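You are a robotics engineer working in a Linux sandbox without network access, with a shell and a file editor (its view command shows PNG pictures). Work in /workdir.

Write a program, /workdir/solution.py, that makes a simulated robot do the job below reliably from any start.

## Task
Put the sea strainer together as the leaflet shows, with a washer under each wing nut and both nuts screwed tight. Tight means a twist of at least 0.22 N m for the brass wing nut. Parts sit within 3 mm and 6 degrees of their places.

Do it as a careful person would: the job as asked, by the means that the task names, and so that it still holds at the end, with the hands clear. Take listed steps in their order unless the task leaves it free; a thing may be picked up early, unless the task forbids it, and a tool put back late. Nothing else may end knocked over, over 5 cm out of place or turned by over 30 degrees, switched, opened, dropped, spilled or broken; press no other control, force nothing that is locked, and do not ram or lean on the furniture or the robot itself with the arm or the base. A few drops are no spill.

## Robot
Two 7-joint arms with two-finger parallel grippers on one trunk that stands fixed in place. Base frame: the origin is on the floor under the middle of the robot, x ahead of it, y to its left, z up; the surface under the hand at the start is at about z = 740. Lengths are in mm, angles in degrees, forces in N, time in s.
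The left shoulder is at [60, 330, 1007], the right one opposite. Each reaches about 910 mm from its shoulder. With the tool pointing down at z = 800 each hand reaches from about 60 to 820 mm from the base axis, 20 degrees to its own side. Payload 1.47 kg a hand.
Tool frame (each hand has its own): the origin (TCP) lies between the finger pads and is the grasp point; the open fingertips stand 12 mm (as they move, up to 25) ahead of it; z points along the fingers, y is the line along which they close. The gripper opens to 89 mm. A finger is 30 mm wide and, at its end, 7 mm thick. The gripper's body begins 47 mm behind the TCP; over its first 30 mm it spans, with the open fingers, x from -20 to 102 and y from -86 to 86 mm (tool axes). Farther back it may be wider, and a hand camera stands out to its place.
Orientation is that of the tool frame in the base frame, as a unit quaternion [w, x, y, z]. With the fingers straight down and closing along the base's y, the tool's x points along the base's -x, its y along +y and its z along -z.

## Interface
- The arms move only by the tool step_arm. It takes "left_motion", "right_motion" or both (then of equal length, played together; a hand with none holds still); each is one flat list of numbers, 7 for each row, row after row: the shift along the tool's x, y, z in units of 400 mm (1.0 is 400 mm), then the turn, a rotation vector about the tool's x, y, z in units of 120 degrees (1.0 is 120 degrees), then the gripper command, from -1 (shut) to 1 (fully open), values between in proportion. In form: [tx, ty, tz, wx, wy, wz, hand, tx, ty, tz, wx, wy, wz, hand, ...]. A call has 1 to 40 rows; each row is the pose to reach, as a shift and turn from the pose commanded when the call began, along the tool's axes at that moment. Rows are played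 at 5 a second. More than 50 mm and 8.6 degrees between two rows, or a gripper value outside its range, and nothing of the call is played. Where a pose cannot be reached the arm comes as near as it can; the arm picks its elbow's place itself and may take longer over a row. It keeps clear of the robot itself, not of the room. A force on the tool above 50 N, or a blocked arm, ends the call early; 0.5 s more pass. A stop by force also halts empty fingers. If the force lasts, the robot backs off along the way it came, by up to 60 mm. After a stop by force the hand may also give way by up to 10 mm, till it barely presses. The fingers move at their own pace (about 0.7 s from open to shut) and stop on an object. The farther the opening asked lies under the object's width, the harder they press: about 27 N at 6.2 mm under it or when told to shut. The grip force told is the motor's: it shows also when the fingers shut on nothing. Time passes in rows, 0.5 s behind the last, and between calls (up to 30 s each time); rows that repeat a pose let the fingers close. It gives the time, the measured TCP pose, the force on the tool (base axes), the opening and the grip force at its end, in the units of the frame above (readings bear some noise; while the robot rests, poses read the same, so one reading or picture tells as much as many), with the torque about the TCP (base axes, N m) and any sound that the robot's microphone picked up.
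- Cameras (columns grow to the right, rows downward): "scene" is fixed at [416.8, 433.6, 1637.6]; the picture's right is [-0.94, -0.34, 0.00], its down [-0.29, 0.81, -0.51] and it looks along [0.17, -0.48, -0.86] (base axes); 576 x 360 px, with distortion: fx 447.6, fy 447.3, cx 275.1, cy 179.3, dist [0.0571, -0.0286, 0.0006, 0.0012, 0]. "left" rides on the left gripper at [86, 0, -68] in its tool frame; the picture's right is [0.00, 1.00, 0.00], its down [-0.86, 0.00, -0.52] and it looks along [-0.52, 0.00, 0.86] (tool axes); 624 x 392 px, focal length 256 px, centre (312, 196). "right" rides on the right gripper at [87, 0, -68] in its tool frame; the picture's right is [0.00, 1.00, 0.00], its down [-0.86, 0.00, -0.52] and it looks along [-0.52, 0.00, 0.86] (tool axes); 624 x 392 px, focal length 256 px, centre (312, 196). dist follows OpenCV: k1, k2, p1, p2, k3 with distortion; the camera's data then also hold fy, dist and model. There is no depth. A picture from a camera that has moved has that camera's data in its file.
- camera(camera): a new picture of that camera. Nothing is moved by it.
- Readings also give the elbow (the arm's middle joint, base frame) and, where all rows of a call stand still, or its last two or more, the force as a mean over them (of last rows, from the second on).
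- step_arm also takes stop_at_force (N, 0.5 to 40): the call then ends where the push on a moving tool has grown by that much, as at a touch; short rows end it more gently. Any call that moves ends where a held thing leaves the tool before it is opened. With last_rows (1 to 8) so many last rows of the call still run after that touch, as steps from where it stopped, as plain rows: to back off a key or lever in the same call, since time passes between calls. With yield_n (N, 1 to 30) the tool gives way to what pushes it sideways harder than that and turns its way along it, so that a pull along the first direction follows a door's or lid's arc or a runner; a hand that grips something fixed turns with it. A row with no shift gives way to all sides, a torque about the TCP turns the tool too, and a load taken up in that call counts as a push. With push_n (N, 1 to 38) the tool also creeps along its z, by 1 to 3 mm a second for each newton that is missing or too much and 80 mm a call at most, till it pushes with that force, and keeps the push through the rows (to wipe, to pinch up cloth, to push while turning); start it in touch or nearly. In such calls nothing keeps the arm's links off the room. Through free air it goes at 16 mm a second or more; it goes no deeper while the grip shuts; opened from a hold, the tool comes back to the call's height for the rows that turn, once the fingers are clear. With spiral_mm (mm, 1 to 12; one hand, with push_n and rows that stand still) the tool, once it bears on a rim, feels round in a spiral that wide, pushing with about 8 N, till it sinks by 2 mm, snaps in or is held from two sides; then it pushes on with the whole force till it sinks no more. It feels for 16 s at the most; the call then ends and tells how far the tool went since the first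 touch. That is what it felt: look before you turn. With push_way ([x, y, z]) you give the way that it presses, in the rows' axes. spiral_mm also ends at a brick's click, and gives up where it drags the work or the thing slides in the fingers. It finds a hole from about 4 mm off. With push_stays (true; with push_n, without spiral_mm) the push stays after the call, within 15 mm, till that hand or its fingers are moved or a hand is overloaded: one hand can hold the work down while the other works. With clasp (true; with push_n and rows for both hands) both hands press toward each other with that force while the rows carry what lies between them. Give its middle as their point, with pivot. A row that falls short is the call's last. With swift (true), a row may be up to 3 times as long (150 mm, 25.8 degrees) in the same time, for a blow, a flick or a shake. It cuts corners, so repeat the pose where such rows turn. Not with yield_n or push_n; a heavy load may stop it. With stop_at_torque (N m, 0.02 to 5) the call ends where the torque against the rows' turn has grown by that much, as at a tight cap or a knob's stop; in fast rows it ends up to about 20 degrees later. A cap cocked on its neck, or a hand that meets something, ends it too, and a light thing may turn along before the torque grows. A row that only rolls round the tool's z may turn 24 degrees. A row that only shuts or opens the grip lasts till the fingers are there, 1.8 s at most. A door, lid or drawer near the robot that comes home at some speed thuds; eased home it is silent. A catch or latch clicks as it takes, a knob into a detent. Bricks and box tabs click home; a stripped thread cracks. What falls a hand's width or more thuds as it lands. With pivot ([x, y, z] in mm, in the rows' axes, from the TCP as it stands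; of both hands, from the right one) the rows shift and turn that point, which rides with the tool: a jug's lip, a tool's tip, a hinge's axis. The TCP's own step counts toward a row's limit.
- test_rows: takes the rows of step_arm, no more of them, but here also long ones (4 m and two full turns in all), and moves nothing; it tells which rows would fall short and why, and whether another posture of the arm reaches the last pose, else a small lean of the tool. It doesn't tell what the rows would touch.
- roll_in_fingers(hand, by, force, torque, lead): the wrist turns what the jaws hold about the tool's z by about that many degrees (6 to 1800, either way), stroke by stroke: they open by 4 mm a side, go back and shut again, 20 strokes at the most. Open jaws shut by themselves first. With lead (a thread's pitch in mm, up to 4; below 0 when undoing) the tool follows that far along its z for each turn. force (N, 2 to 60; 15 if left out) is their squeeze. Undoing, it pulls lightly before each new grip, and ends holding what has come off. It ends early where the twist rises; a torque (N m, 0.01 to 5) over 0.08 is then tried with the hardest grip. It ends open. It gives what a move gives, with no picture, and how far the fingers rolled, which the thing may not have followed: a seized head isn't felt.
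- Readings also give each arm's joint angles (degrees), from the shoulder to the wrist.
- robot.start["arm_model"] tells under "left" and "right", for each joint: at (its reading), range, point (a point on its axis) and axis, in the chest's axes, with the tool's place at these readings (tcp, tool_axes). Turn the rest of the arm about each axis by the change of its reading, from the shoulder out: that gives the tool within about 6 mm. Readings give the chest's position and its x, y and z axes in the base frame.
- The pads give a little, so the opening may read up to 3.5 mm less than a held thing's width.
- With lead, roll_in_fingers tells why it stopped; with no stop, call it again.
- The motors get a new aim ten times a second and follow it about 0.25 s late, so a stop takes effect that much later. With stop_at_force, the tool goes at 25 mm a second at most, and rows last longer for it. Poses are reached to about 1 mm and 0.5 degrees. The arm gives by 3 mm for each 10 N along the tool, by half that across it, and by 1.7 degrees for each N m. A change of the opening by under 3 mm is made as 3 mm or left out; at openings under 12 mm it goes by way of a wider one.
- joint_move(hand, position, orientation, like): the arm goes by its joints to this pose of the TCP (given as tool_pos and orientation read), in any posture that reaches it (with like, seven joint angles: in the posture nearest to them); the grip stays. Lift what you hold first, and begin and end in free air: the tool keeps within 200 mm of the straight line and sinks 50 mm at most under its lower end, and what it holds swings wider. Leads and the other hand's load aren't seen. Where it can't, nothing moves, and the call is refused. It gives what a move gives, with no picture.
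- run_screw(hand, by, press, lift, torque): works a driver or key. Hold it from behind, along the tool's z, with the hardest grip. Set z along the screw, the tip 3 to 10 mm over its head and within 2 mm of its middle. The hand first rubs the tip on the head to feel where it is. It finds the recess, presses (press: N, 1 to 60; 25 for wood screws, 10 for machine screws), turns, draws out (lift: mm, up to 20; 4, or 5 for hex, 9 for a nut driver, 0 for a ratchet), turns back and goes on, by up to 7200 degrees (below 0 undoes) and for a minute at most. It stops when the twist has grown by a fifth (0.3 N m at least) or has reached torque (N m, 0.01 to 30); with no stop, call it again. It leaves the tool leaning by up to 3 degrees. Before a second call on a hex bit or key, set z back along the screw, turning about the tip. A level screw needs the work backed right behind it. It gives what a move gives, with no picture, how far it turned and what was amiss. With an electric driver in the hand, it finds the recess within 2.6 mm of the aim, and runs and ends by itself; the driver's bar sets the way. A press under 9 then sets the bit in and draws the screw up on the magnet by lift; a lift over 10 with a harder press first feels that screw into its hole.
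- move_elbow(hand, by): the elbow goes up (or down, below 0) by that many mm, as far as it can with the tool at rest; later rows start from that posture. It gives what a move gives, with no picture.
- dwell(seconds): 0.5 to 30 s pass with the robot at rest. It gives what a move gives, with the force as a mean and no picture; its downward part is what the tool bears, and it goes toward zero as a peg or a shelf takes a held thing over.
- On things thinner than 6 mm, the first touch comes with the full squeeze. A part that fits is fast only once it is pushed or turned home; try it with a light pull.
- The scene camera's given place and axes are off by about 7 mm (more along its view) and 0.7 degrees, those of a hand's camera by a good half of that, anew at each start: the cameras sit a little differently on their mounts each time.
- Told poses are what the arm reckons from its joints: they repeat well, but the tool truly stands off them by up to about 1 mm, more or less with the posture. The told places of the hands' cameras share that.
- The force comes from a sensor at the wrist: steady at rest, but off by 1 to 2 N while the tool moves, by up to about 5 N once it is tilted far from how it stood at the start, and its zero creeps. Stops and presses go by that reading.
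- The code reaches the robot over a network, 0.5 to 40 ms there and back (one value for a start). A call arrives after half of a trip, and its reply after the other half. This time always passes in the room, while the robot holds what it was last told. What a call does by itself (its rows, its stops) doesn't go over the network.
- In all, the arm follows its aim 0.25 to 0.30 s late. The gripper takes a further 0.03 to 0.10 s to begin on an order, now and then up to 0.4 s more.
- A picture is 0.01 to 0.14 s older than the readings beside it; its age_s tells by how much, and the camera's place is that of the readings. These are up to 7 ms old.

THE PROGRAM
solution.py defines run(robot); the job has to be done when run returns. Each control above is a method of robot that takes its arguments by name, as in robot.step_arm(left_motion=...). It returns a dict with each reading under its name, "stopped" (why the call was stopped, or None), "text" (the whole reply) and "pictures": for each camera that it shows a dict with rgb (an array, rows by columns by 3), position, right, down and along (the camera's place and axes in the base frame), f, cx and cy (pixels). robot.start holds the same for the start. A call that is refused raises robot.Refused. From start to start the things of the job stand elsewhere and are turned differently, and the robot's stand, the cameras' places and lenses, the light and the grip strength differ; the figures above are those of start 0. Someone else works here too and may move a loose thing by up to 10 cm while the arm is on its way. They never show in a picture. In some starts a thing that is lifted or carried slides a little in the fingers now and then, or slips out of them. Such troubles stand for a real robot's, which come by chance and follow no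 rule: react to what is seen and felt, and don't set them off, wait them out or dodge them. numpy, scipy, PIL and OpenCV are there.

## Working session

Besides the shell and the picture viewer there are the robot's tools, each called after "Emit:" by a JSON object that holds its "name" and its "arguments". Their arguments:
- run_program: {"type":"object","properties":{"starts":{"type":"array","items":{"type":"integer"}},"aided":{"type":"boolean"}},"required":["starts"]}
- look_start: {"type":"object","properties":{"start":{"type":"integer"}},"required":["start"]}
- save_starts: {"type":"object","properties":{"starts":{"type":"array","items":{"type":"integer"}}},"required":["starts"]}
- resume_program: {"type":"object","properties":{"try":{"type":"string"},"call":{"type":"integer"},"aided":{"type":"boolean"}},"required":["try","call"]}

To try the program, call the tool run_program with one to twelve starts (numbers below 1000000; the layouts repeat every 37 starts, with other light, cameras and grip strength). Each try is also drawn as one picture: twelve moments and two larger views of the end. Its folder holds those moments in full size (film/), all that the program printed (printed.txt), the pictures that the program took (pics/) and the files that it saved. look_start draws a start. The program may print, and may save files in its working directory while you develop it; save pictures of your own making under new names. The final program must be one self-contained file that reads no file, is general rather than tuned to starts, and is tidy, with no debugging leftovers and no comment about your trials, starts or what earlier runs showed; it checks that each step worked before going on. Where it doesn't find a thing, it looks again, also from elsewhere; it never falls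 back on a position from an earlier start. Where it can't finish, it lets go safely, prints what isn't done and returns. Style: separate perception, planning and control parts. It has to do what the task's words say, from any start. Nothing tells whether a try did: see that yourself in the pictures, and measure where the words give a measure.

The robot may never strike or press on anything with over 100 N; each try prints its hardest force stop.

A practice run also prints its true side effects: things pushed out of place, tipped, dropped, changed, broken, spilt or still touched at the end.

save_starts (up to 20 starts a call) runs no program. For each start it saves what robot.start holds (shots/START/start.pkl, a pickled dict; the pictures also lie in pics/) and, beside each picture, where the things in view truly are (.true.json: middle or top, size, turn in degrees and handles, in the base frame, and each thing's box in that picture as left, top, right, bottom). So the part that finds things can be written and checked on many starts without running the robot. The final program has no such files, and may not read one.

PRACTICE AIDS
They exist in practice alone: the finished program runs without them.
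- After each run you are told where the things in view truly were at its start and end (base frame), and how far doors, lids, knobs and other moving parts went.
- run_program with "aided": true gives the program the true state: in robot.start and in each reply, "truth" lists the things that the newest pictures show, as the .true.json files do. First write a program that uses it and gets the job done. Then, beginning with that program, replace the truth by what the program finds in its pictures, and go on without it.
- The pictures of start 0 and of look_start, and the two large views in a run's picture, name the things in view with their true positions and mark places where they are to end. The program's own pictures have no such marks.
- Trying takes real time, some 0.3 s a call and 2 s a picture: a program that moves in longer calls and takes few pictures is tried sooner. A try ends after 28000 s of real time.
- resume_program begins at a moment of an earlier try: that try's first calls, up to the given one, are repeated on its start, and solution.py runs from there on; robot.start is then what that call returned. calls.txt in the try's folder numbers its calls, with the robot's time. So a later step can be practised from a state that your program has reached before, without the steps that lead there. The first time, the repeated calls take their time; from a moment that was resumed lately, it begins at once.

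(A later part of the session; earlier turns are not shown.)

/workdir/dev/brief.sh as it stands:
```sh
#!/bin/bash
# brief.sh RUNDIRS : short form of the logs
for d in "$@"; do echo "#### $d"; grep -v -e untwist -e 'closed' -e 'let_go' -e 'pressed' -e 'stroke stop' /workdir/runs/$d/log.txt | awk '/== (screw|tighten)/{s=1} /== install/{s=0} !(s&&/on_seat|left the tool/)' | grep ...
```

```bash
cd /workdir; cat src/p0_base.py; cat src/p1_see.py
```

```text
"""Assemble the sea strainer: basket, seal, lid, yoke, two washers and two wing nuts.

Perception fits models of the parts to the pictures, planning picks a hand, a grip and a free way,
control plays the moves, and the job runs the leaflet's steps and checks each of them.
Lengths are in mm, angles in degrees; a pose is a 4 x 4 matrix in the base frame.
"""
import functools
import itertools
from collections import namedtuple
from dataclasses import dataclass, replace

import cv2
import numpy as np
from scipy.spatial.transform import Rotation

# ======================================================================================
# Geometry
# ======================================================================================

HANDS = ("left", "right")
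TABLE_Z = 740.0
UP = np.array([0.0, 0.0, 1.0])


def pose(rotation=np.eye(3), position=(0, 0, 0)):
    matrix = np.eye(4)
    matrix[:3, :3], matrix[:3, 3] = rotation, position
    return matrix


def shift(x=0.0, y=0.0, z=0.0):
    return pose(position=(x, y, z))


def turn(x=0.0, y=0.0, z=0.0):
    """The turn by a rotation vector."""
    return pose(cv2.Rodrigues(np.radians([x, y, z]))[0])


def turn_about(point, vector):
    return shift(*point) @ turn(*vector) @ shift(*-np.asarray(point))


def inverse(matrix):
    return pose(matrix[:3, :3].T, -matrix[:3, :3].T @ matrix[:3, 3])


def apply(matrix, points):
    return np.asarray(points) @ matrix[:3, :3].T + matrix[:3, 3]


def rotation_vector(matrix):
    return Rotation.from_matrix(matrix[:3, :3]).as_rotvec(degrees=True)


def norm(vector):
    return np.linalg.norm(vector, axis=-1)


def unit(vector):
    return vector / (norm(vector)[..., None] + 1e-12)


def bearing(vector):
    return float(np.degrees(np.arctan2(vector[1], vector[0])))


def tilt(matrix):
    """The angle between a pose's z axis and the upright."""
    return float(np.degrees(np.arccos(np.clip(matrix[2, 2], -1, 1))))


def wrap(angle, period=360.0):
    return (angle + period / 2) % period - period / 2


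def swing(source, target):
    """The rotation vector of the shortest turn from one direction to another."""
    axis = np.cross(source, target)
    return unit(axis) * np.degrees(np.arctan2(norm(axis), np.dot(source, target)))


def mean_pose(poses):
    attitude = Rotation.from_matrix([matrix[:3, :3] for matrix in poses]).mean()
    return pose(attitude.as_matrix(), np.mean([matrix[:3, 3] for matrix in poses], axis=0))


def ramp(value, low, high):
    return np.clip((value - low) / (high - low), 0, 1)


# ======================================================================================
# Models of the parts and of the gripper
# ======================================================================================

BRONZE, BRASS, STEEL, BLACK, BLUE, MESH = range(1, 7)

STUD_Y, STUD_TOP, LIP_TOP = 68.0, 117.0, 84.0
THREAD_PITCH = 1.25


class Shape:
    """A rigid thing as a union of convex solids, each given by its corners and its material."""

    def __init__(self, solids):
        self.points = np.vstack([corners for corners, _ in solids])
        self.materials = np.array([material for _, material in solids])
        self.counts = np.array([len(corners) for corners, _ in solids])
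        self.starts = np.cumsum(self.counts) - self.counts
        self.middle = (self.points.min(0) + self.points.max(0)) / 2
        self.radius = norm(self.points - self.middle).max()


def circle(radius, sides=32, centre=(0, 0)):
    """A polygon that keeps as close to the circle as it can."""
    angles = np.linspace(0, 2 * np.pi, sides, endpoint=False)
    radius = radius * 3 / (1 + 2 * np.cos(np.pi / sides))
    return radius * np.c_[np.cos(angles), np.sin(angles)] + centre


def rectangle(width, length, corner=0.5):
    rim = circle(corner, 16)
    return rim + np.sign(rim + 1e-9) * (width / 2 - corner, length / 2 - corner)


def prism(outline, low, high, material, layers=1, place=np.eye(4), top=None):
    top = outline if top is None else top
    rims = [np.c_[outline + (top - outline) * t, np.full(len(outline), low + (high - low) * t)]
            for t in np.linspace(0, 1, layers + 1)]
    return [(apply(place, np.vstack(pair)), material) for pair in zip(rims, rims[1:])]


def ring(outer, inner, low, high, material, sides=32, centre=(0, 0)):
    a, b = circle(outer, sides, centre), circle(inner, sides, centre)
    return [prism(np.array([a[i - 1], a[i], b[i], b[i - 1]]), low, high, material)[0] for i in range(sides)]


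def box(x, y, z):
    return [(np.array(list(itertools.product(x, y, z)), float), BLACK)]


def body_shape():
    solids = prism(rectangle(90.5, 110.5, 2.5), 0, 6, BRONZE) + prism(circle(39.7), 6, 70, BRONZE, 6)
    solids += ring(48, 35, 70, 79.3, BRONZE) + ring(37, 35, 80, LIP_TOP, BRONZE, 24)
    for side, height in ((1, 49.0), (-1, 29.0)):
        outlet = shift(z=height) @ turn(y=90 * side)
        solids += prism(circle(11.6, 16), 51, 82, BRONZE, place=outlet)
        solids += prism(circle(16.4, 6), 36, 51, BRONZE, place=outlet)
        solids += prism(rectangle(24.4, 44, 10) + (0, side * 58), 69.8, 78.8, BRONZE)
        solids += prism(circle(3.9, 12, (0, side * STUD_Y)), 79, STUD_TOP, STEEL, 10)
        for x in (-36, 36):
            solids += prism(circle(4.5, 6, (x, side * 46)), 6, 12, STEEL)
    return Shape(solids)


def yoke_shape():
    solids = ring(35, 26, 0, 8, BRONZE)
    for side in (1, -1):
        solids += ring(12, 4.8, 0, 8, BRONZE, 16, (0, side * STUD_Y))
        for x, y in (((-12, 12), (29, 63.2)), ((-12, -4.8), (60, STUD_Y)), ((4.8, 12), (60, STUD_Y))):
            solids.append((box(x, np.array(y) * side, (0, 8))[0][0], BRONZE))
    return Shape(solids)


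def nut_shape():
    wing = np.array([(7.2, 1.6), (15.7, 6.1), (18.3, 14.3), (19.1, 17.3), (18.1, 20.3), (14.1, 21.6), (11, 20.5), (7, 9.9)])
    solids = ring(8.9, 3.8, 0, 11.3, BRASS, 14)
    for side in (1, -1):
        solids += prism(wing * (side, 1), -2.3, 2.3, BRASS, place=turn(x=90))
    return Shape(solids)


SHAPES = {
    "body": body_shape(),
    "basket": Shape(prism(circle(29.8), 0, 54, MESH, 5) + prism(circle(33.2), 54.5, 56, STEEL)
                    + prism(rectangle(7.6, 23.6, 1.5), 67.3, 85.3, BLACK, 2)),
    "seal": Shape(ring(45.8, 37.8, 0, 3.6, BLACK, 36)),
    "lid": Shape(prism(circle(32), 0, 7, BLUE) + prism(circle(45.8, 40), 7, 13, BLUE)
                 + prism(circle(25), 13, 34.8, BLUE, 3, top=circle(22.7))),
    "yoke": yoke_shape(),
    "washer": Shape(ring(11.9, 4.7, 0, 1.6, STEEL, 18)),
    "nut": nut_shape(),
}

# The height of each part's foot over the body's foot, once it is in its place.
SEAT_HEIGHT = {"basket": 14.0, "seal": 80.0, "lid": 77.0, "yoke": 91.0, "washer": 99.0, "nut": 101.0}


def tip_reach(gap):
    """How far the fingertips stand ahead of the TCP at an opening."""
    return -29.7 + 55 * np.sqrt(1 - ((gap / 2 - 9) / 55) ** 2)


def finger_boxes(gap):
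    """Boxes (x, y and z ranges in the tool frame) round the two fingers and their links."""
    tip, half, boxes = tip_reach(gap), gap / 2, []
    for side in (1, -1):
        boxes.append(((-15, 15), (side * half, side * (half + 7)), (tip - 8, tip)))
        boxes.append(((-15, 15), (side * half, side * (half + 12)), (tip - 38, tip - 8)))
        boxes.append(((-17, 17), (side * half, side * (half + 24)), (tip - 54, tip - 38)))
        boxes.append(((-17, 17), (side * min(half, 10), side * (half + 46)), (-80, tip - 54)))
    return boxes


PALM_BOXES = [((-24, 24), (-50, 50), (-75, -47)), ((-38, 38), (-50, 50), (-170, -75)),
              ((70, 107), (-18, 18), (-97, -58)), ((36, 80), (-10, 10), (-125, -85)),
              ((-57, -33), (-18, 18), (-117, -74))]


# ======================================================================================
# Perception: pictures, and models fitted to them
# ======================================================================================

BENCH = ((250.0, 1050.0), (-650.0, 650.0))
HIDDEN = 255

Match = namedtuple("Match", "points pixels normals weights seen support fill ground")
Fit = namedtuple("Fit", "pose score seen ground", defaults=(0.0, 0.0, 0.0))


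def on_bench(points):
    (near, far), (right, left) = BENCH
    return (points[..., 0] > near) & (points[..., 0] < far) & (points[..., 1] > right) & (points[..., 1] < left)


def grow(mask, radius):
    disc = cv2.getStructuringElement(cv2.MORPH_ELLIPSE, (2 * radius + 1,) * 2)
    return cv2.dilate(mask.view(np.uint8) if mask.dtype == bool else mask, disc).astype(mask.dtype)


def sample(image, pixels):
    return cv2.remap(image, pixels.astype(np.float32), None, cv2.INTER_LINEAR, borderMode=cv2.BORDER_REPLICATE)


def look_up(image, pixels, outside):
    column, row = np.round(pixels[..., 0]).astype(int), np.round(pixels[..., 1]).astype(int)
    inside = (column >= 0) & (column < image.shape[1]) & (row >= 0) & (row < image.shape[0])
    return np.where(inside, image[row * inside, column * inside], outside)


def fill_hull(image, pixels, value):
    corners = np.round(np.clip(pixels, -1e4, 1e4) * 16).astype(np.int32)
    cv2.fillConvexPoly(image, cv2.convexHull(corners), value, shift=4)


class Camera:
    """What is learnt about a hand's camera: how it truly sits, and how it sees the bench top."""

    def __init__(self):
        self.correction = np.eye(4)
        self.calibrated = False
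        self.table_colour = None


class View:
    """One picture, with a map for each material of how much each pixel looks like it."""

    def __init__(self, picture, camera, tool, gap):
        self.camera, self.tool = camera, tool
        self.rgb = picture["rgb"].astype(np.float32)
        self.size = np.array(self.rgb.shape[1::-1])
        self.focal, self.centre = picture["f"], np.array([picture["cx"], picture["cy"]]) - 0.5
        axes = Rotation.from_matrix(np.array([picture["right"], picture["down"], picture["along"]]).T)
        self.told = pose(axes.as_matrix(), picture["position"])
        self.fingers = self._finger_mask(gap)
        self._classify()

    @property
    def place(self):
        return self.told @ self.camera.correction

    def project(self, points, place=None):
        local = apply(inverse(self.place if place is None else place), points)
        return local[..., :2] / np.maximum(local[..., 2:], 5.0) * self.focal + self.centre

    def scale(self, point):
        """Pixels to a millimetre at a point."""
        return self.focal / max(apply(inverse(self.place), point)[2], 5.0)

    def meet_level(self, pixels, height):
        """Where the rays through pixels come down to a height."""
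        place = self.place
        rays = (pixels - self.centre) / self.focal @ place[:3, :2].T + place[:3, 2]
        return place[:3, 3] + rays * ((height - place[2, 3]) / np.minimum(rays[..., 2], -1e-3))[..., None]

    def _finger_mask(self, gap):
        mask = np.zeros(self.rgb.shape[:2], np.uint8)
        for ranges in finger_boxes(gap) + PALM_BOXES[:1]:
            fill_hull(mask, self.project(apply(self.tool, list(itertools.product(*ranges)))), 1)
        return grow(mask > 0, 3 if self.camera.calibrated else 11)

    def _classify(self):
        red, green, blue = cv2.split(np.log(cv2.GaussianBlur(self.rgb, (0, 0), 0.8) + 8))
        colour = cv2.merge([red - green, blue - green, green])
        colour -= self._table_colours(colour)
        warmth = 0.45 * colour[..., 0] - 0.89 * colour[..., 1]
        blueness = -colour[..., 0] - 0.45 * colour[..., 1]
        darkness = -colour[..., 2]
        warm = ramp(warmth, 0.06, 0.2)
        blue = ramp(blueness, 0.04, 0.14) * ramp(-warmth, 0.05, 0.15) * (1 - ramp(blueness, 0.5, 0.65))
        steel = ramp(-warmth, 0.025, 0.1) * (1 - ramp(blueness, 0.1, 0.2))
        self.likeness = {BRONZE: warm, BRASS: warm, BLUE: blue, STEEL: steel,
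                         BLACK: ramp(darkness, 0.3, 0.8) * (1 - warm),
                         MESH: np.maximum(ramp(darkness, 0.2, 0.45) * (1 - warm) * (1 - blue), steel)}
        self.table = (np.hypot(warmth, blueness) < 0.08) & (darkness < 0.8)
        self.pale = (warmth < -0.08) & (darkness < 0.9)

    def _table_colours(self, colour):
        """The colour that the bare bench top would have at each pixel."""
        coarse = colour[2::4, 2::4]
        pixels = np.dstack(np.meshgrid(np.arange(2, self.size[0], 4), np.arange(2, self.size[1], 4)))
        usable = on_bench(self.meet_level(pixels, TABLE_Z)) & ~self.fingers[2::4, 2::4] & (coarse[..., 2] > 3.8)
        tint = self.camera.table_colour
        if tint is None:
            counts = np.histogram2d(*coarse[usable][:, :2].T, 50, [(-0.5, 0.5)] * 2)[0]
            counts = cv2.GaussianBlur(counts, (0, 0), 0.8)
            peaks = np.argwhere((counts == grow(counts, 2)) & (counts > 0.3 * counts.max())) * 0.02 - 0.49
            tint = max(peaks, key=lambda peak: peak[0] - 2 * peak[1])
        for radius in (0.1, 0.06, 0.05):
            near = usable & (norm(coarse[..., :2] - tint) < radius)
            if near.sum() > 300:
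                tint = np.median(coarse[near][:, :2], axis=0)
        self.camera.table_colour = tint
        level = np.median(coarse[near][:, 2]) if near.any() else np.median(coarse[..., 2])
        weight = (near & (coarse[..., 2] > level - 0.35)).astype(np.float32)
        total = cv2.GaussianBlur(coarse * weight[..., None], (0, 0), 7) + 0.01 * np.float32([*tint, level])
        local = total / (cv2.GaussianBlur(weight, (0, 0), 7)[..., None] + 0.01)
        return cv2.resize(local, tuple(self.size), interpolation=cv2.INTER_LINEAR)


def paint(view, models, corner=(0, 0), size=None, zoom=1.0):
    """Draws (kind, pose) models as the view would see them: 8 * (index + 1) + material at each pixel."""
    size = view.size if size is None else size
    solids = []
    for index, (kind, place) in enumerate(models):
        shape = SHAPES[kind]
        points = apply(place, shape.points)
        pixels = (view.project(points) - corner) * zoom
        shown = ((np.maximum.reduceat(pixels, shape.starts) > 0).all(1)
                 & (np.minimum.reduceat(pixels, shape.starts) < size).all(1))
        heights = np.add.reduceat(points[:, 2], shape.starts) / shape.counts
        solids += [(heights[i], 8 * (index + 1) + int(shape.materials[i]), pixels[start:start + shape.counts[i]])
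                   for i, start in zip(np.flatnonzero(shown), shape.starts[shown])]
    image = np.zeros((size[1], size[0]), np.uint8)
    for _, label, pixels in sorted(solids, key=lambda solid: solid[0]):
        fill_hull(image, pixels, label)
    return image


def outline(view, kind, place):
    """Points round each solid's outline: in the model's frame, in the picture, their normals and materials."""
    shape = SHAPES[kind]
    pixels = view.project(apply(place, shape.points)).clip(-2000, 2000).astype(np.float32)
    hulls = [start + cv2.convexHull(pixels[start:start + count], returnPoints=False)[:, 0]
             for start, count in zip(shape.starts, shape.counts)]
    first, second = np.concatenate(hulls), np.concatenate([np.roll(hull, -1) for hull in hulls])
    materials = np.repeat(shape.materials, [len(hull) for hull in hulls])
    lengths = norm(pixels[second] - pixels[first])
    ends = np.cumsum(lengths)
    marks = np.arange(0.5, ends[-1], np.clip(np.ptp(pixels, axis=0).max() / 50, 1.0, 3.0))
    side = np.searchsorted(ends, marks)
    share = ((ends[side] - marks) / lengths[side])[:, None]
    points = shape.points[first[side]] * share + shape.points[second[side]] * (1 - share)
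    along = unit(pixels[second] - pixels[first])[side]
    return points, view.project(apply(place, points)), np.c_[along[:, 1], -along[:, 0]], materials[side]


def find_edges(view, pixels, normals, materials, reach):
    """For each outline point, the offset to the likeliest edge within reach, and that edge's strength."""
    offsets = np.arange(-reach - 2.5, reach + 2.6, 0.5)
    lines = pixels[:, None] + normals[:, None] * offsets[:, None]
    across = np.c_[-normals[:, 1], normals[:, 0]][:, None]
    colours = sum(sample(view.rgb, lines + across * side) for side in (-0.8, 0, 0.8)) / 3
    step = colours[:, 6:-2] - colours[:, 2:-6]
    contrast = norm(step) + 2.5 * norm(step - step.mean(2, keepdims=True))
    contrast *= 100 / (colours[:, 4:-4].mean((1, 2))[:, None] + 25)
    likeness = np.zeros(lines.shape[:2], np.float32)
    for material in np.unique(materials):
        likeness[materials == material] = sample(view.likeness[material], lines[materials == material])
    strength = contrast * (0.15 + 0.85 * ramp(likeness[:, :-8] - likeness[:, 8:], -0.05, 0.35))
    offsets = offsets[4:-4]
    before, at, after = contrast[:, :-2], contrast[:, 1:-1], contrast[:, 2:]
    strength = strength[:, 1:-1] * (at >= before) * (at >= after)
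    best = np.argmax(np.sqrt(strength) * np.exp(-0.5 * (offsets[1:-1] / reach) ** 2), axis=1)
    before, at, after, strength = (values[np.arange(len(best)), best] for values in (before, at, after, strength))
    return offsets[best + 1] + 0.25 * np.clip((before - after) / (before - 2 * at + after - 1e-6), -1, 1), strength


def match(view, kind, place, others, reach):
    """Pairs the visible outline of a model with edges in the picture; None where too little of it shows."""
    if (apply(inverse(view.place), place[:3, 3])[2]) < 30:
        return None
    points, pixels, normals, materials = outline(view, kind, place)
    corner, far = np.maximum(pixels.min(0) - 5, 0), np.minimum(pixels.max(0) + 5, view.size - 1)
    if (far - corner < 8).any():
        return None
    zoom = np.clip(330 / (far - corner).max(), 1.5, 4.0)
    size = np.ceil((far - corner) * zoom).astype(int)
    labels = paint(view, [(kind, place)] + others, corner, size, zoom)
    to_view = np.array([[1 / zoom, 0, corner[0]], [0, 1 / zoom, corner[1]]])

    def window(image):
        return cv2.warpAffine(image, to_view, tuple(size), flags=cv2.WARP_INVERSE_MAP | cv2.INTER_LINEAR)

    labels[window(view.fingers.view(np.uint8)) > 0] = HIDDEN
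    inner, outer, beyond = (look_up(labels, (pixels + normals * offset - corner) * zoom, HIDDEN)
                            for offset in (-0.7, 1.0, 2.0))
    clear = (inner == 8 + materials) & (pixels > 3).all(1) & (pixels < view.size - 4).all(1)
    for label in (outer, beyond):
        clear &= (label != HIDDEN) & (label % 8 != materials)
    if clear.sum() < 12:
        return None
    areas = {material: labels == 8 + material for material in np.unique(materials)}
    area = sum(mask.sum() for mask in areas.values())
    fill = sum(window(view.likeness[material])[mask].sum() for material, mask in areas.items()) / area
    low = pixels.min(0)
    whole = paint(view, [(kind, place)], low, np.full(2, 100), 98 / np.ptp(pixels, axis=0).max())
    seen = area / zoom ** 2 / (np.count_nonzero(whole) * (np.ptp(pixels, axis=0).max() / 98) ** 2)
    around = look_up(view.table, (pixels + 4 * normals)[clear & (beyond == 0)], False)
    points, pixels, normals = points[clear], pixels[clear], normals[clear]
    offsets, strength = find_edges(view, pixels, normals, materials[clear], reach)
    weights = ramp(strength, 4, 25)
    tolerance = 0.7 + 0.45 * view.scale(place[:3, 3])
    support = np.mean(ramp(strength, 4, 12) * np.exp(-0.5 * (offsets / tolerance) ** 2))
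    return Match(points, pixels + normals * offsets[:, None], normals, weights, min(seen, 1.0), support, fill,
                 around.mean() if len(around) else 1.0)


def misses(view, found, place, camera_place=None):
    return ((view.project(apply(place, found.points), camera_place) - found.pixels) * found.normals).sum(1)


def robust_step(residuals, values, spreads, weights, width):
    """One linearised step of a robust least-squares fit whose values are expected near zero."""
    base = residuals(values)
    slopes = np.array([(residuals(values + 0.01 * axis) - base) / 0.01 for axis in np.eye(len(values))]).T
    prior, change = 2.0 / np.asarray(spreads, float) ** 2, np.zeros(len(values))
    for _ in range(5):
        left = base + slopes @ change
        trust = weights / (1 + (left / width) ** 2)
        change -= np.linalg.solve(slopes.T @ (slopes * trust[:, None]) + np.diag(prior),
                                  slopes.T @ (trust * left) + prior * (values + change))
    return values + change


def score_of(found):
    return found.support * ramp(found.fill, 0.15, 0.6)


def fit(views, kind, guess, spreads, others, reach=5.0, axes=np.eye(4)):
    """Fits a model's pose to views; spreads tell how far it may shift and turn along the given axes."""
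    frame = pose(axes[:3, :3], apply(guess, SHAPES[kind].middle))
    local = inverse(frame) @ guess

    def placed(values):
        return frame @ shift(*values[:3]) @ turn(*values[3:]) @ local

    values = np.zeros(6)
    for width in np.geomspace(max(reach, 2.0), 2.0, 2 + int(np.sqrt(3 * reach))):
        pairs = [(view, match(view, kind, placed(values), others, width)) for view in views]
        pairs = [(view, found) for view, found in pairs if found]
        if not pairs:
            return Fit(guess)
        values = robust_step(lambda trial: np.concatenate([misses(view, found, placed(trial)) for view, found in pairs]),
                             values, spreads, np.concatenate([found.weights for _, found in pairs]), width / 2.5)
    finals = [found for found in (match(view, kind, placed(values), others, 2.5) for view in views) if found]
    if not finals:
        return Fit(guess)
    seen = [found.seen for found in finals]
    score = np.average([score_of(found) for found in finals], weights=seen)
    return Fit(placed(values), score, max(seen), max(found.ground for found in finals))


def calibrate(views, body, others):
    """Finds how a camera truly sits on its hand, from views of the body; returns the body's pose."""
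    camera = views[0].camera
    body = pose(body[:3, :3], (*body[:2, 3], TABLE_Z))

    def placed(values):
        return shift(*values[6:9]) @ body @ turn(z=values[9]), shift(*values[:3]) @ turn(*values[3:6])

    starts = [fit([view], "body", body, (8, 8, 4, 1, 1, 3), others, 12.0) for view in views]
    pairs = [(view, match(view, "body", start.pose, others, 2.0)) for view, start in zip(views, starts)]
    values = np.zeros(10)
    for width in (6.0, 3.0, 2.0, 2.0):
        pairs = [(view, found) for view, found in pairs if found and found.support > 0.3]
        if len(pairs) < 2:
            return None

        def residuals(trial):
            place, correction = placed(trial)
            return np.concatenate([misses(view, found, place, view.told @ correction) for view, found in pairs])

        values = robust_step(residuals, values, (1.5, 1.5, 1.5, 0.2, 0.2, 0.2, 10, 10, 0.15, 5),
                             np.concatenate([found.weights for _, found in pairs]), width / 2.5)
        place, camera.correction = placed(values)
        pairs = [(view, match(view, "body", place, others, 3.0)) for view, _ in pairs]
    camera.calibrated = True
    return place


def lying(kind, attitude):
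    """The pose of a part at rest on the level z = 0 in an attitude, with its middle over the origin."""
    points = apply(attitude, SHAPES[kind].points)
    return shift(*-apply(attitude, SHAPES[kind].middle)[:2], -points[:, 2].min()) @ attitude


def resting_poses(kind, attitudes, period):
    return [turn(z=yaw) @ lying(kind, attitude) for attitude in attitudes for yaw in np.arange(0, period, 12.0)]


RESTING = {
    "body": resting_poses("body", [turn()], 360),
    "yoke": resting_poses("yoke", [turn()], 180),
    "lid": resting_poses("lid", [turn(), turn(x=180)], 1) + resting_poses("lid", [turn(x=132)], 360),
    "basket": resting_poses("basket", [turn()], 180) + resting_poses("basket", [turn(x=87), turn(x=87) @ turn(z=90)], 360),
    "seal": resting_poses("seal", [turn()], 1),
    "nut": resting_poses("nut", [turn(x=tip) @ turn(z=roll) for tip, roll in
                                 ((90, 0), (90, 21), (90, -21), (121, 0))], 360)
    + resting_poses("nut", [turn()], 180),
    "washer": resting_poses("washer", [turn()], 1),
}
MAIN_MATERIAL = {"body": BRONZE, "yoke": BRONZE, "lid": BLUE, "basket": MESH, "seal": BLACK, "nut": BRASS,
                 "washer": STEEL}
LOOSE_SPREADS = {"body": (10, 10, 2, 0.3, 0.3, 10), "yoke": (10, 10, 4, 4, 4, 10), "lid": (10, 10, 2, 2, 2, 0.01),
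                 "basket": (10, 10, 1, 1, 1, 25), "seal": (10, 10, 4, 4, 4, 0.01), "nut": (6, 6, 1, 5, 5, 10),
                 "washer": (6, 6, 2, 1.5, 1.5, 0.01)}


def patches(view, kind, covered, height):
    """The places of patches of a part's colour and about its size that no known thing accounts for."""
    radius = SHAPES[kind].radius
    mask = (view.likeness[MAIN_MATERIAL[kind]] > 0.5) & ~covered
    if kind == "basket":
        mask = (view.likeness[STEEL] > 0.8) & ~covered
    count, _, stats, _ = cv2.connectedComponentsWithStats(grow(mask, 1).view(np.uint8))
    for left, top, width, depth, area in stats[1:]:
        point = view.meet_level(np.array([left + width / 2, top + depth / 2]), height)
        span = 2 * radius * view.scale(point)
        if on_bench(point) and span > 11 and 0.35 * span < max(width, depth) < 2.2 * span and area > 0.05 * span ** 2:
            yield point


def accounted_for(view, models):
    return view.fingers | grow(paint(view, models) > 0, 2 if view.camera.calibrated else 5)


def best_resting_poses(view, kind, covered, point, level):
    """The resting poses near a point whose silhouettes cover the most of the part's colour."""
    shape = SHAPES[kind]
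    zoom = 20 / (shape.radius * view.scale(point))
    corner = view.project(point) - 48 / zoom
    evidence = np.where(covered, 0, 2 * view.likeness[MAIN_MATERIAL[kind]] - 1).astype(np.float32)
    evidence = cv2.warpAffine(evidence, np.array([[zoom, 0, -corner[0] * zoom], [0, zoom, -corner[1] * zoom]]), (97, 97))
    ranked = []
    for resting in RESTING[kind]:
        place = shift(*point[:2], level) @ resting
        stencil = paint(view, [(kind, place)], corner + 16 / zoom, (65, 65), zoom) > 0
        _, cover, _, at = cv2.minMaxLoc(cv2.matchTemplate(evidence, stencil.astype(np.float32), cv2.TM_CCORR))
        moved = view.meet_level(view.project(point) + (np.array(at) - 16) / zoom, point[2]) - point
        if cover > 0.1 * stencil.sum():
            ranked.append((cover, shift(*moved) @ place))
    ranked.sort(key=lambda entry: -entry[0])
    chosen = []
    for _, place in ranked:
        if all(norm(rotation_vector(inverse(place) @ other)) > 19 for other in chosen):
            chosen.append(place)
        if len(chosen) == {"nut": 5, "basket": 4}.get(kind, 2):
            break
    return chosen


def search(view, kind, others, level=TABLE_Z, wanted=lambda point: True):
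    """All fits of a part that may be resting on a level in this view, the best first."""
    covered = accounted_for(view, others)
    height = level + (55.0 if kind == "basket" else apply(RESTING[kind][0], SHAPES[kind].middle)[2])
    fits = []
    for point in filter(wanted, patches(view, kind, covered, height)):
        reach = np.clip(0.12 * SHAPES[kind].radius * view.scale(point), 3, 8)
        tries = [fit([view], kind, guess, LOOSE_SPREADS[kind], others, reach)
                 for guess in best_resting_poses(view, kind, covered, point, level)]
        fits += sorted(tries, key=lambda found: -found.score * found.seen ** 0.25)[:1]
    return sorted(fits, key=lambda found: -found.score)
```

```bash
cd /workdir; W=220 dev/brief.sh 034_start124 | sed -n 1,400p | awk '/install .\(.nut/{s=1} /install \(.nut/{s=1} s' | head -120
```

```text
[187] == install ('nut', 1) clock 241.9
[195] take v45 left [ 384.8 -178.4 767.6] hd16 ln16 DETOUR w39 e0 c120 sc0.92 [ 388.7 -177.3 748.9] tl89 | err[-0.3 -0.3 -0.1] tl90 dyaw0.7
[200] held v46 0.97/0.9 slid [-1.3 -0.5 1. ] [ 0.2 -0.5 -0.7] [ 390.7 -177.7 764.9] tl90 | err[ 1.7 -0.7 -1.1] tl90 dyaw0.3
[212] take v48 left [355. -84.1 768.1] hd152 ln2 seats w18 e0 c4 sc0.89 [354.4 -83.8 751.2] tl2 | err[ 0.4 -0.8 0.2] tl0 dyaw-0.3
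[217] held v49 0.97/0.8 slid [-0.2 -0.1 0.4] [-0.1 1.5 0.2] [354.1 -84. 766.8] tl1 | err[ 0.1 0. -0.2] tl0 dyaw-0.2
[220] held v50 0.89/0.8 slid [-0.2 -0.3 -0.1] [-0.1 0.9 -0.3] [569.4 127.6 878.8] tl1 | err[ 0.4 0.6 -0.2] tl1 dyaw0.3
[223] insert True [571.1 128.4 875.3] hd-120 ln3 off [-0.4 0.1 1.5] F [0.4 0.5 0.5] gap 17.9
[229] on_seat v51 0.90/0.9 [-0. -0.1 6. ] [570.9 127.8 857.5] tl1 | err[ 0.9 -0.2 -1.5] tl0 dyaw-0.1
[229] == screw (1, 0.3) clock 299.5
[299] == install ('nut', -1) clock 393.4
[303] study nut
[311] study nut
[319] lost nut v67 [706.1 44.4 748.8]
Trying again: no hand got a good way to the nut.
[341] lost nut v74 [628.7 65. 850.5]
[370] study nut
[377] lost nut v84 [669.3 21. 826.7]
[380] study nut
[385] lost nut v86 [ 949.4 -415.8 748.5]
[423] lost nut v97 [589.4 142.7 867.1]
[427] lost nut v98 [648.9 98.7 828.7]
[449] take v105 left [625.9 91.3 845.4] hd-143 ln0 DETOUR w27 e0 c316 sc0.38 [625.5 91.8 827.3] tl82 | err[ 55.5 -36.2 -25.7] tl0 dyaw5.0
Trying again: the fingers did not close on the nut.
[460] take v107 left [628.2 86.8 845.8] hd-137 ln8 DETOUR w28 e0 c336 sc0.54 [627.3 86.2 827.3] tl66 | err[ 57.3 -41.8 -25.7] tl0 dyaw11.2
Trying again: the fingers did not close on the nut.
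[474] take v110 left [632.1 79.3 852.7] hd159 ln25 DETOUR w39 e0 c139 sc0.46 [627. 82. 829.4] tl53 | err[ 57. -46. -23.6] tl0 dyaw22.3
Trying again: the fingers did not close on the nut.
[485] take v112 left [630.7 79.6 853.9] hd165 ln25 DETOUR w39 e0 c160 sc0.45 [626.1 81.5 829.8] tl42 | err[ 56.1 -46.5 -23.2] tl0 dyaw28.1
Trying again: the fingers did not close on the nut.
[505] lost nut v116 [623.3 80.5 827.7]
[582] study nut
[597] take v143 left [707.5 43.5 767.7] hd24 ln8 DETOUR w31 e0 c363 sc0.92 [705.9 44.6 749.5] tl90 | err[ 0.9 -0.4 0.5] tl90 dyaw0.6
[602] held v144 0.65/0.7 slid [0.1 0.9 0.4] [ 0.3 5. -13. ] [708.5 44.2 934.9] tl86 | err[-0.5 2.2 0.9] tl91 dyaw-17.7
[613] take v146 left [493.7 -75.2 767.8] hd113 ln16 DETOUR w39 e0 c107 sc0.94 [492.1 -71.5 749.1] tl90 | err[ 1.1 -0.5 0.1] tl90 dyaw0.3
[618] held v147 0.95/0.9 slid [-0.7 0.1 1.2] [-0.3 0.3 -0. ] [491.4 -70.8 764.1] tl89 | err[ 0.4 0.2 -0.9] tl90 dyaw-0.1
[630] take v149 left [375.8 -27.3 768.2] hd130 ln3 seats w18 e0 c0 sc0.87 [375.3 -26.7 751.2] tl3 | err[ 1.3 -0.7 0.2] tl0 dyaw0.7
[635] held v150 0.98/0.8 slid [-0.3 0.2 0.4] [-0.2 2.8 0.3] [374.7 -26.2 767.4] tl0 | err[ 0.7 -0.2 -0.6] tl0 dyaw0.4
[638] held v151 0.97/0.8 slid [-0.9 -0. 0.3] [-0.1 -0. 0.6] [569. -9.8 879.2] tl1 | err[-0. 0.2 -0.8] tl1 dyaw-0.8
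[642] the left tool went since the first touch: [-1.0, -0.1, -9.2] / STOP stopped in row 5 (left hand): it sank and bears again, or is held from two sides
[642] insert True [572.1 -6.4 876.2] hd-134 ln3 off [-0.2 -0.2 0.7] F [ 0. 0.7 -0.6] gap 17.9
[648] on_seat v152 0.84/0.9 [ 0. -0.3 5.8] [570.7 -8.2 857.8] tl1 | err[ 0.7 -0.2 -1.2] tl0 dyaw0.1
[648] == screw (-1, 0.3) clock 825.1
[719] == screw (-1, -5.0, 1) clock 918.5
[734] == screw (1, -5.0, 1) clock 939.6
[749] == screw (-1, -5.0, 1) clock 959.0
[766] == screw (1, -5.0, 1) clock 984.3
[786] == screw (-1, -5.0, 1) clock 1020.7
[801] == tighten (1,) clock 1038.9
[823] wind from 237 191:0.28/11.5/9/F1 187:0.29/12.2/9/F1 183:0.33/12.2/10/F1 179:0.34/12.5/10/F1 175:0.07/13.4/1/F2 171:0.03/12.8/0/F2 167:0.01/13.1/0/F1 163:0.47/13.4/14/F1
[827] == tighten (-1,) clock 1077.2
[850] wind from 154 199:0.27/12.2/10/F1 203:0.28/12.2/11/F1 207:0.30/12.5/10/F1 211:0.00/12.8/0/F1 215:-0.02/16.0/1/F1 219:-0.01/12.8/0/F1 223:-0.02/12.5/0/F1 227:0.42/14.1/14/F1
[854] == tighten (1,) clock 1110.5
[865] wind from 179 160:0.58/14.4/18/F2
[869] == tighten (-1,) clock 1129.7
[881] wind from 37 57:0.52/11.2/19/F1
The strainer is put together and both nuts are tight.
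[888] == end clock 1156.6
```

```bash
cd /workdir; cat dev/ut.py; cat dev/show.py; cat dev/mkres.py; ls runs/034_start124 | head -30; ls runs | tail -30
```

```text
import sys,pickle,json,glob,time,os; sys.path[:0]=['/workdir/dev']
from sol import *
np.set_printoptions(precision=1,suppress=True,linewidth=200)
KIND={'strainer basket':'basket','lid seal':'seal','clear lid':'lid','lid yoke':'yoke','steel washer':'washer','brass wing nut':'nut'}
def toolpose(st,h):
    q=st[h+'_orientation'];return pose(Rotation.from_quat([q[1],q[2],q[3],q[0]]).as_matrix(),st[h+'_tool_pos'])
def draw(view,models,scale=1.5,txt=None):
    im=cv2.resize(view.rgb[...,::-1].astype(np.uint8),None,fx=scale,fy=scale,interpolation=cv2.INTER_CUBIC)
    lab=paint(view,models,(-.5+.5/scale,)*2,np.array(im.shape[1::-1]),scale)
    e=(lab!=np.roll(lab,1,0))|(lab!=np.roll(lab,1,1));im[e]=(0,0,255)
    f=cv2.resize(view.fingers.astype(np.uint8),im.shape[1::-1]);im[(f!=np.roll(f,1,0))|(f!=np.roll(f,1,1))]=(0,255,0)
    if txt: cv2.putText(im,txt,(4,16),0,.55,(255,0,255),2)
    return im
def sheet(ims,cols,out='/workdir/v/m.png'):
    ims=list(ims)
    while len(ims)%cols: ims.append(ims[0]*0)
    cv2.imwrite(out,np.vstack([np.hstack(ims[i:i+cols]) for i in range(0,len(ims),cols)]))
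def mid(k,P): return apply(P,SHAPES[k].middle)
def rundir(tag): return sorted(glob.glob(f'/workdir/runs/{tag}*'))[-1]
def loadview(run,n,cam=None):
    d=pickle.load(open(f'{rundir(run)}/w{n:03d}.pkl','rb'))
    if cam is None:
        cam=Camera();cam.correction=d['corr'];cam.calibrated=d['cal'];cam.table_colour=d['tint']
    v=View(d['pic'],cam,d['tool'],d['gap']);v.d=d;v.n=n;return v
def terr(kind,P,truth):
    T=[t for t in truth if KIND.get(t['name'])==kind];m=mid(kind,P);s=f'{m} tl{tilt(P):.0f}'
    if not T: return s
    t=min(T,key=lambda t:norm(m-t['centre']));yaw=bearing(P[:3,0])+(90 if kind in('yoke','basket') else 0)
    return s+f" | err{m-t['centre']} tl{t['tilt']}"+(f" dyaw{wrap(yaw-t['yaw'],180):.1f}" if kind in('yoke','basket','nut') else '')
def rebuild(run,n,first=0):
    w=World();cams={}
    last=loadview(run,n)
    for i in range(n,first-1,-1):
        d=pickle.load(open(f'{rundir(run)}/w{i:03d}.pkl','rb'))
        if d['hand'] not in cams:
            c=Camera();c.correction=d['corr'];c.calibrated=d['cal'];c.table_colour=d['tint'];cams[d['hand']]=c
        v=loadview(run,i,cams[d['hand']])
        if i<10 or not d['load']: w.ground.carve(v,d['models'] if i>9 else loadview(run,10).d['before'])
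    M=last.d['models'];w.body=M[0][1];free=list(w.parts)
    for k,P in M[1:]:
        p=next(p for p in free if p.kind==k);free.remove(p);p.put(P)
    return w
def mapim(w,sp=None):
    sp=sp or Space(w);h=sp.heights
    im=cv2.applyColorMap(np.clip(h/275*255,0,255).astype(np.uint8),cv2.COLORMAP_JET)
    sm=cv2.resize(w.ground.smooth.astype(np.uint8),None,fx=2,fy=2,interpolation=0)>0
    im[(h==0)&sm]=(200,200,200);low=cv2.resize(w.ground.height,None,fx=2,fy=2,interpolation=0);im[(h==0)&(low>0)]=(0,120,0)
    return cv2.resize(im[::-1,::-1],None,fx=2,fy=2,interpolation=0)
# show.py run cols scale n... ; suffix r = raw, z = zoom on the middle
from ut import *
run,cols,sc=sys.argv[1],int(sys.argv[2]),float(sys.argv[3]);ims=[]
for a in sys.argv[4:]:
    n=int(a.rstrip('rzb'));v=loadview(run,n);M=[] if 'r' in a else v.d['before' if 'b' in a else 'models']
    if 'z' in a:
        im=draw(v,M,2*sc);h,w=im.shape[:2];im=im[int(h*.27):,w//4:][:int(392*sc),:int(624*sc)].copy();cv2.putText(im,a,(4,16),0,.55,(255,0,255),2)
    else: im=draw(v,M,sc,f"{a} {v.d['hand']} c{v.d['call']}")[:int(392*sc),:int(624*sc)]
    ims.append(im)
sheet(ims,cols)
# mkres.py RUN view 'statements using job'  -> solution.py that restores the world as of that view
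from ut import *
import base64,zlib,subprocess
run,n,code=sys.argv[1],int(sys.argv[2]),sys.argv[3]
w=rebuild(run,n)
cams={}
for i in range(n,-1,-1):
    d=pickle.load(open(f'{rundir(run)}/w{i:03d}.pkl','rb'));cams.setdefault(d['hand'],(d['corr'],d['tint']))
st=dict(body=w.body,parts=[(p.kind,p.pose) for p in w.parts],g=(w.ground.height,w.ground.viewed,w.ground.bare_looks,w.ground.marked_looks),cams=cams)
b=base64.b64encode(zlib.compress(pickle.dumps(st))).decode()
src=f'''
def _init(s,robot):
    import base64,zlib
    st=_pk.loads(zlib.decompress(base64.b64decode("{b}")))
    s.world=w=World();s.tight=set();w.body=st['body'];w.body_rating=1
    s.arms={{h:Arm(robot,h,w.cameras[h]) for h in HANDS}}
    for h,a in s.arms.items():
        a.gap_aim=a.gap;a.camera.correction,a.camera.table_colour=st['cams'][h];a.camera.calibrated=True
    g=w.ground;g.height,g.viewed,g.bare_looks,g.marked_looks=st['g']
    for p,(k,P) in zip(w.parts,st['parts']):
        if P is None: continue
        p.put(P,0.9)
        for stud in ((1,-1) if k in ('nut','washer') else (None,)):
            if w.near_seat(p,stud): p.state,p.stud=SEATED,stud
Job.__init__=_init
def _assemble(job):
'''+''.join('    '+l+'\n' for l in code.split('\n'))+'Job.assemble=_assemble\n'
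open('/workdir/dev/_res.py','w').write(src)
subprocess.run(['python','build.py','dev/hook.py','dev/_res.py'],cwd='/workdir')
calls.txt
film
film.png
ground.npz
joints.txt
log.txt
pics
printed.txt
solution.py
w000.pkl
w001.pkl
w002.pkl
w003.pkl
w004.pkl
w005.pkl
w006.pkl
w007.pkl
w008.pkl
w009.pkl
w010.pkl
w011.pkl
w012.pkl
w013.pkl
w014.pkl
w015.pkl
w016.pkl
w017.pkl
w018.pkl
w019.pkl
w020.pkl
026_start32
027_start32
028_start1
028_start2
028_start32
029_start32
030_start1
030_start2
030_start26
030_start3
031_start1
032_start2
033_start26
033_start34
033_start4
033_start5
033_start7
033_start9
034_start111
034_start117
034_start119
034_start121
034_start122
034_start123
034_start124
034_start125
034_start126
034_start127
034_start128
034_start129
```

```bash
cd /workdir/dev; python show.py 034_start124 2 1.2 63r 64 65 66 67 143; sed -n '/install (.nut., -1/,/Trying/p' ../runs/034_start124/log.txt | cut -c1-250
```

```text
[299] == install ('nut', -1) clock 393.4 real 357 cpu 31
[303]   study nut
[311]   study nut
[319]   lost nut v67 [706.1  44.4 748.8]
Trying again: no hand got a good way to the nut.
```

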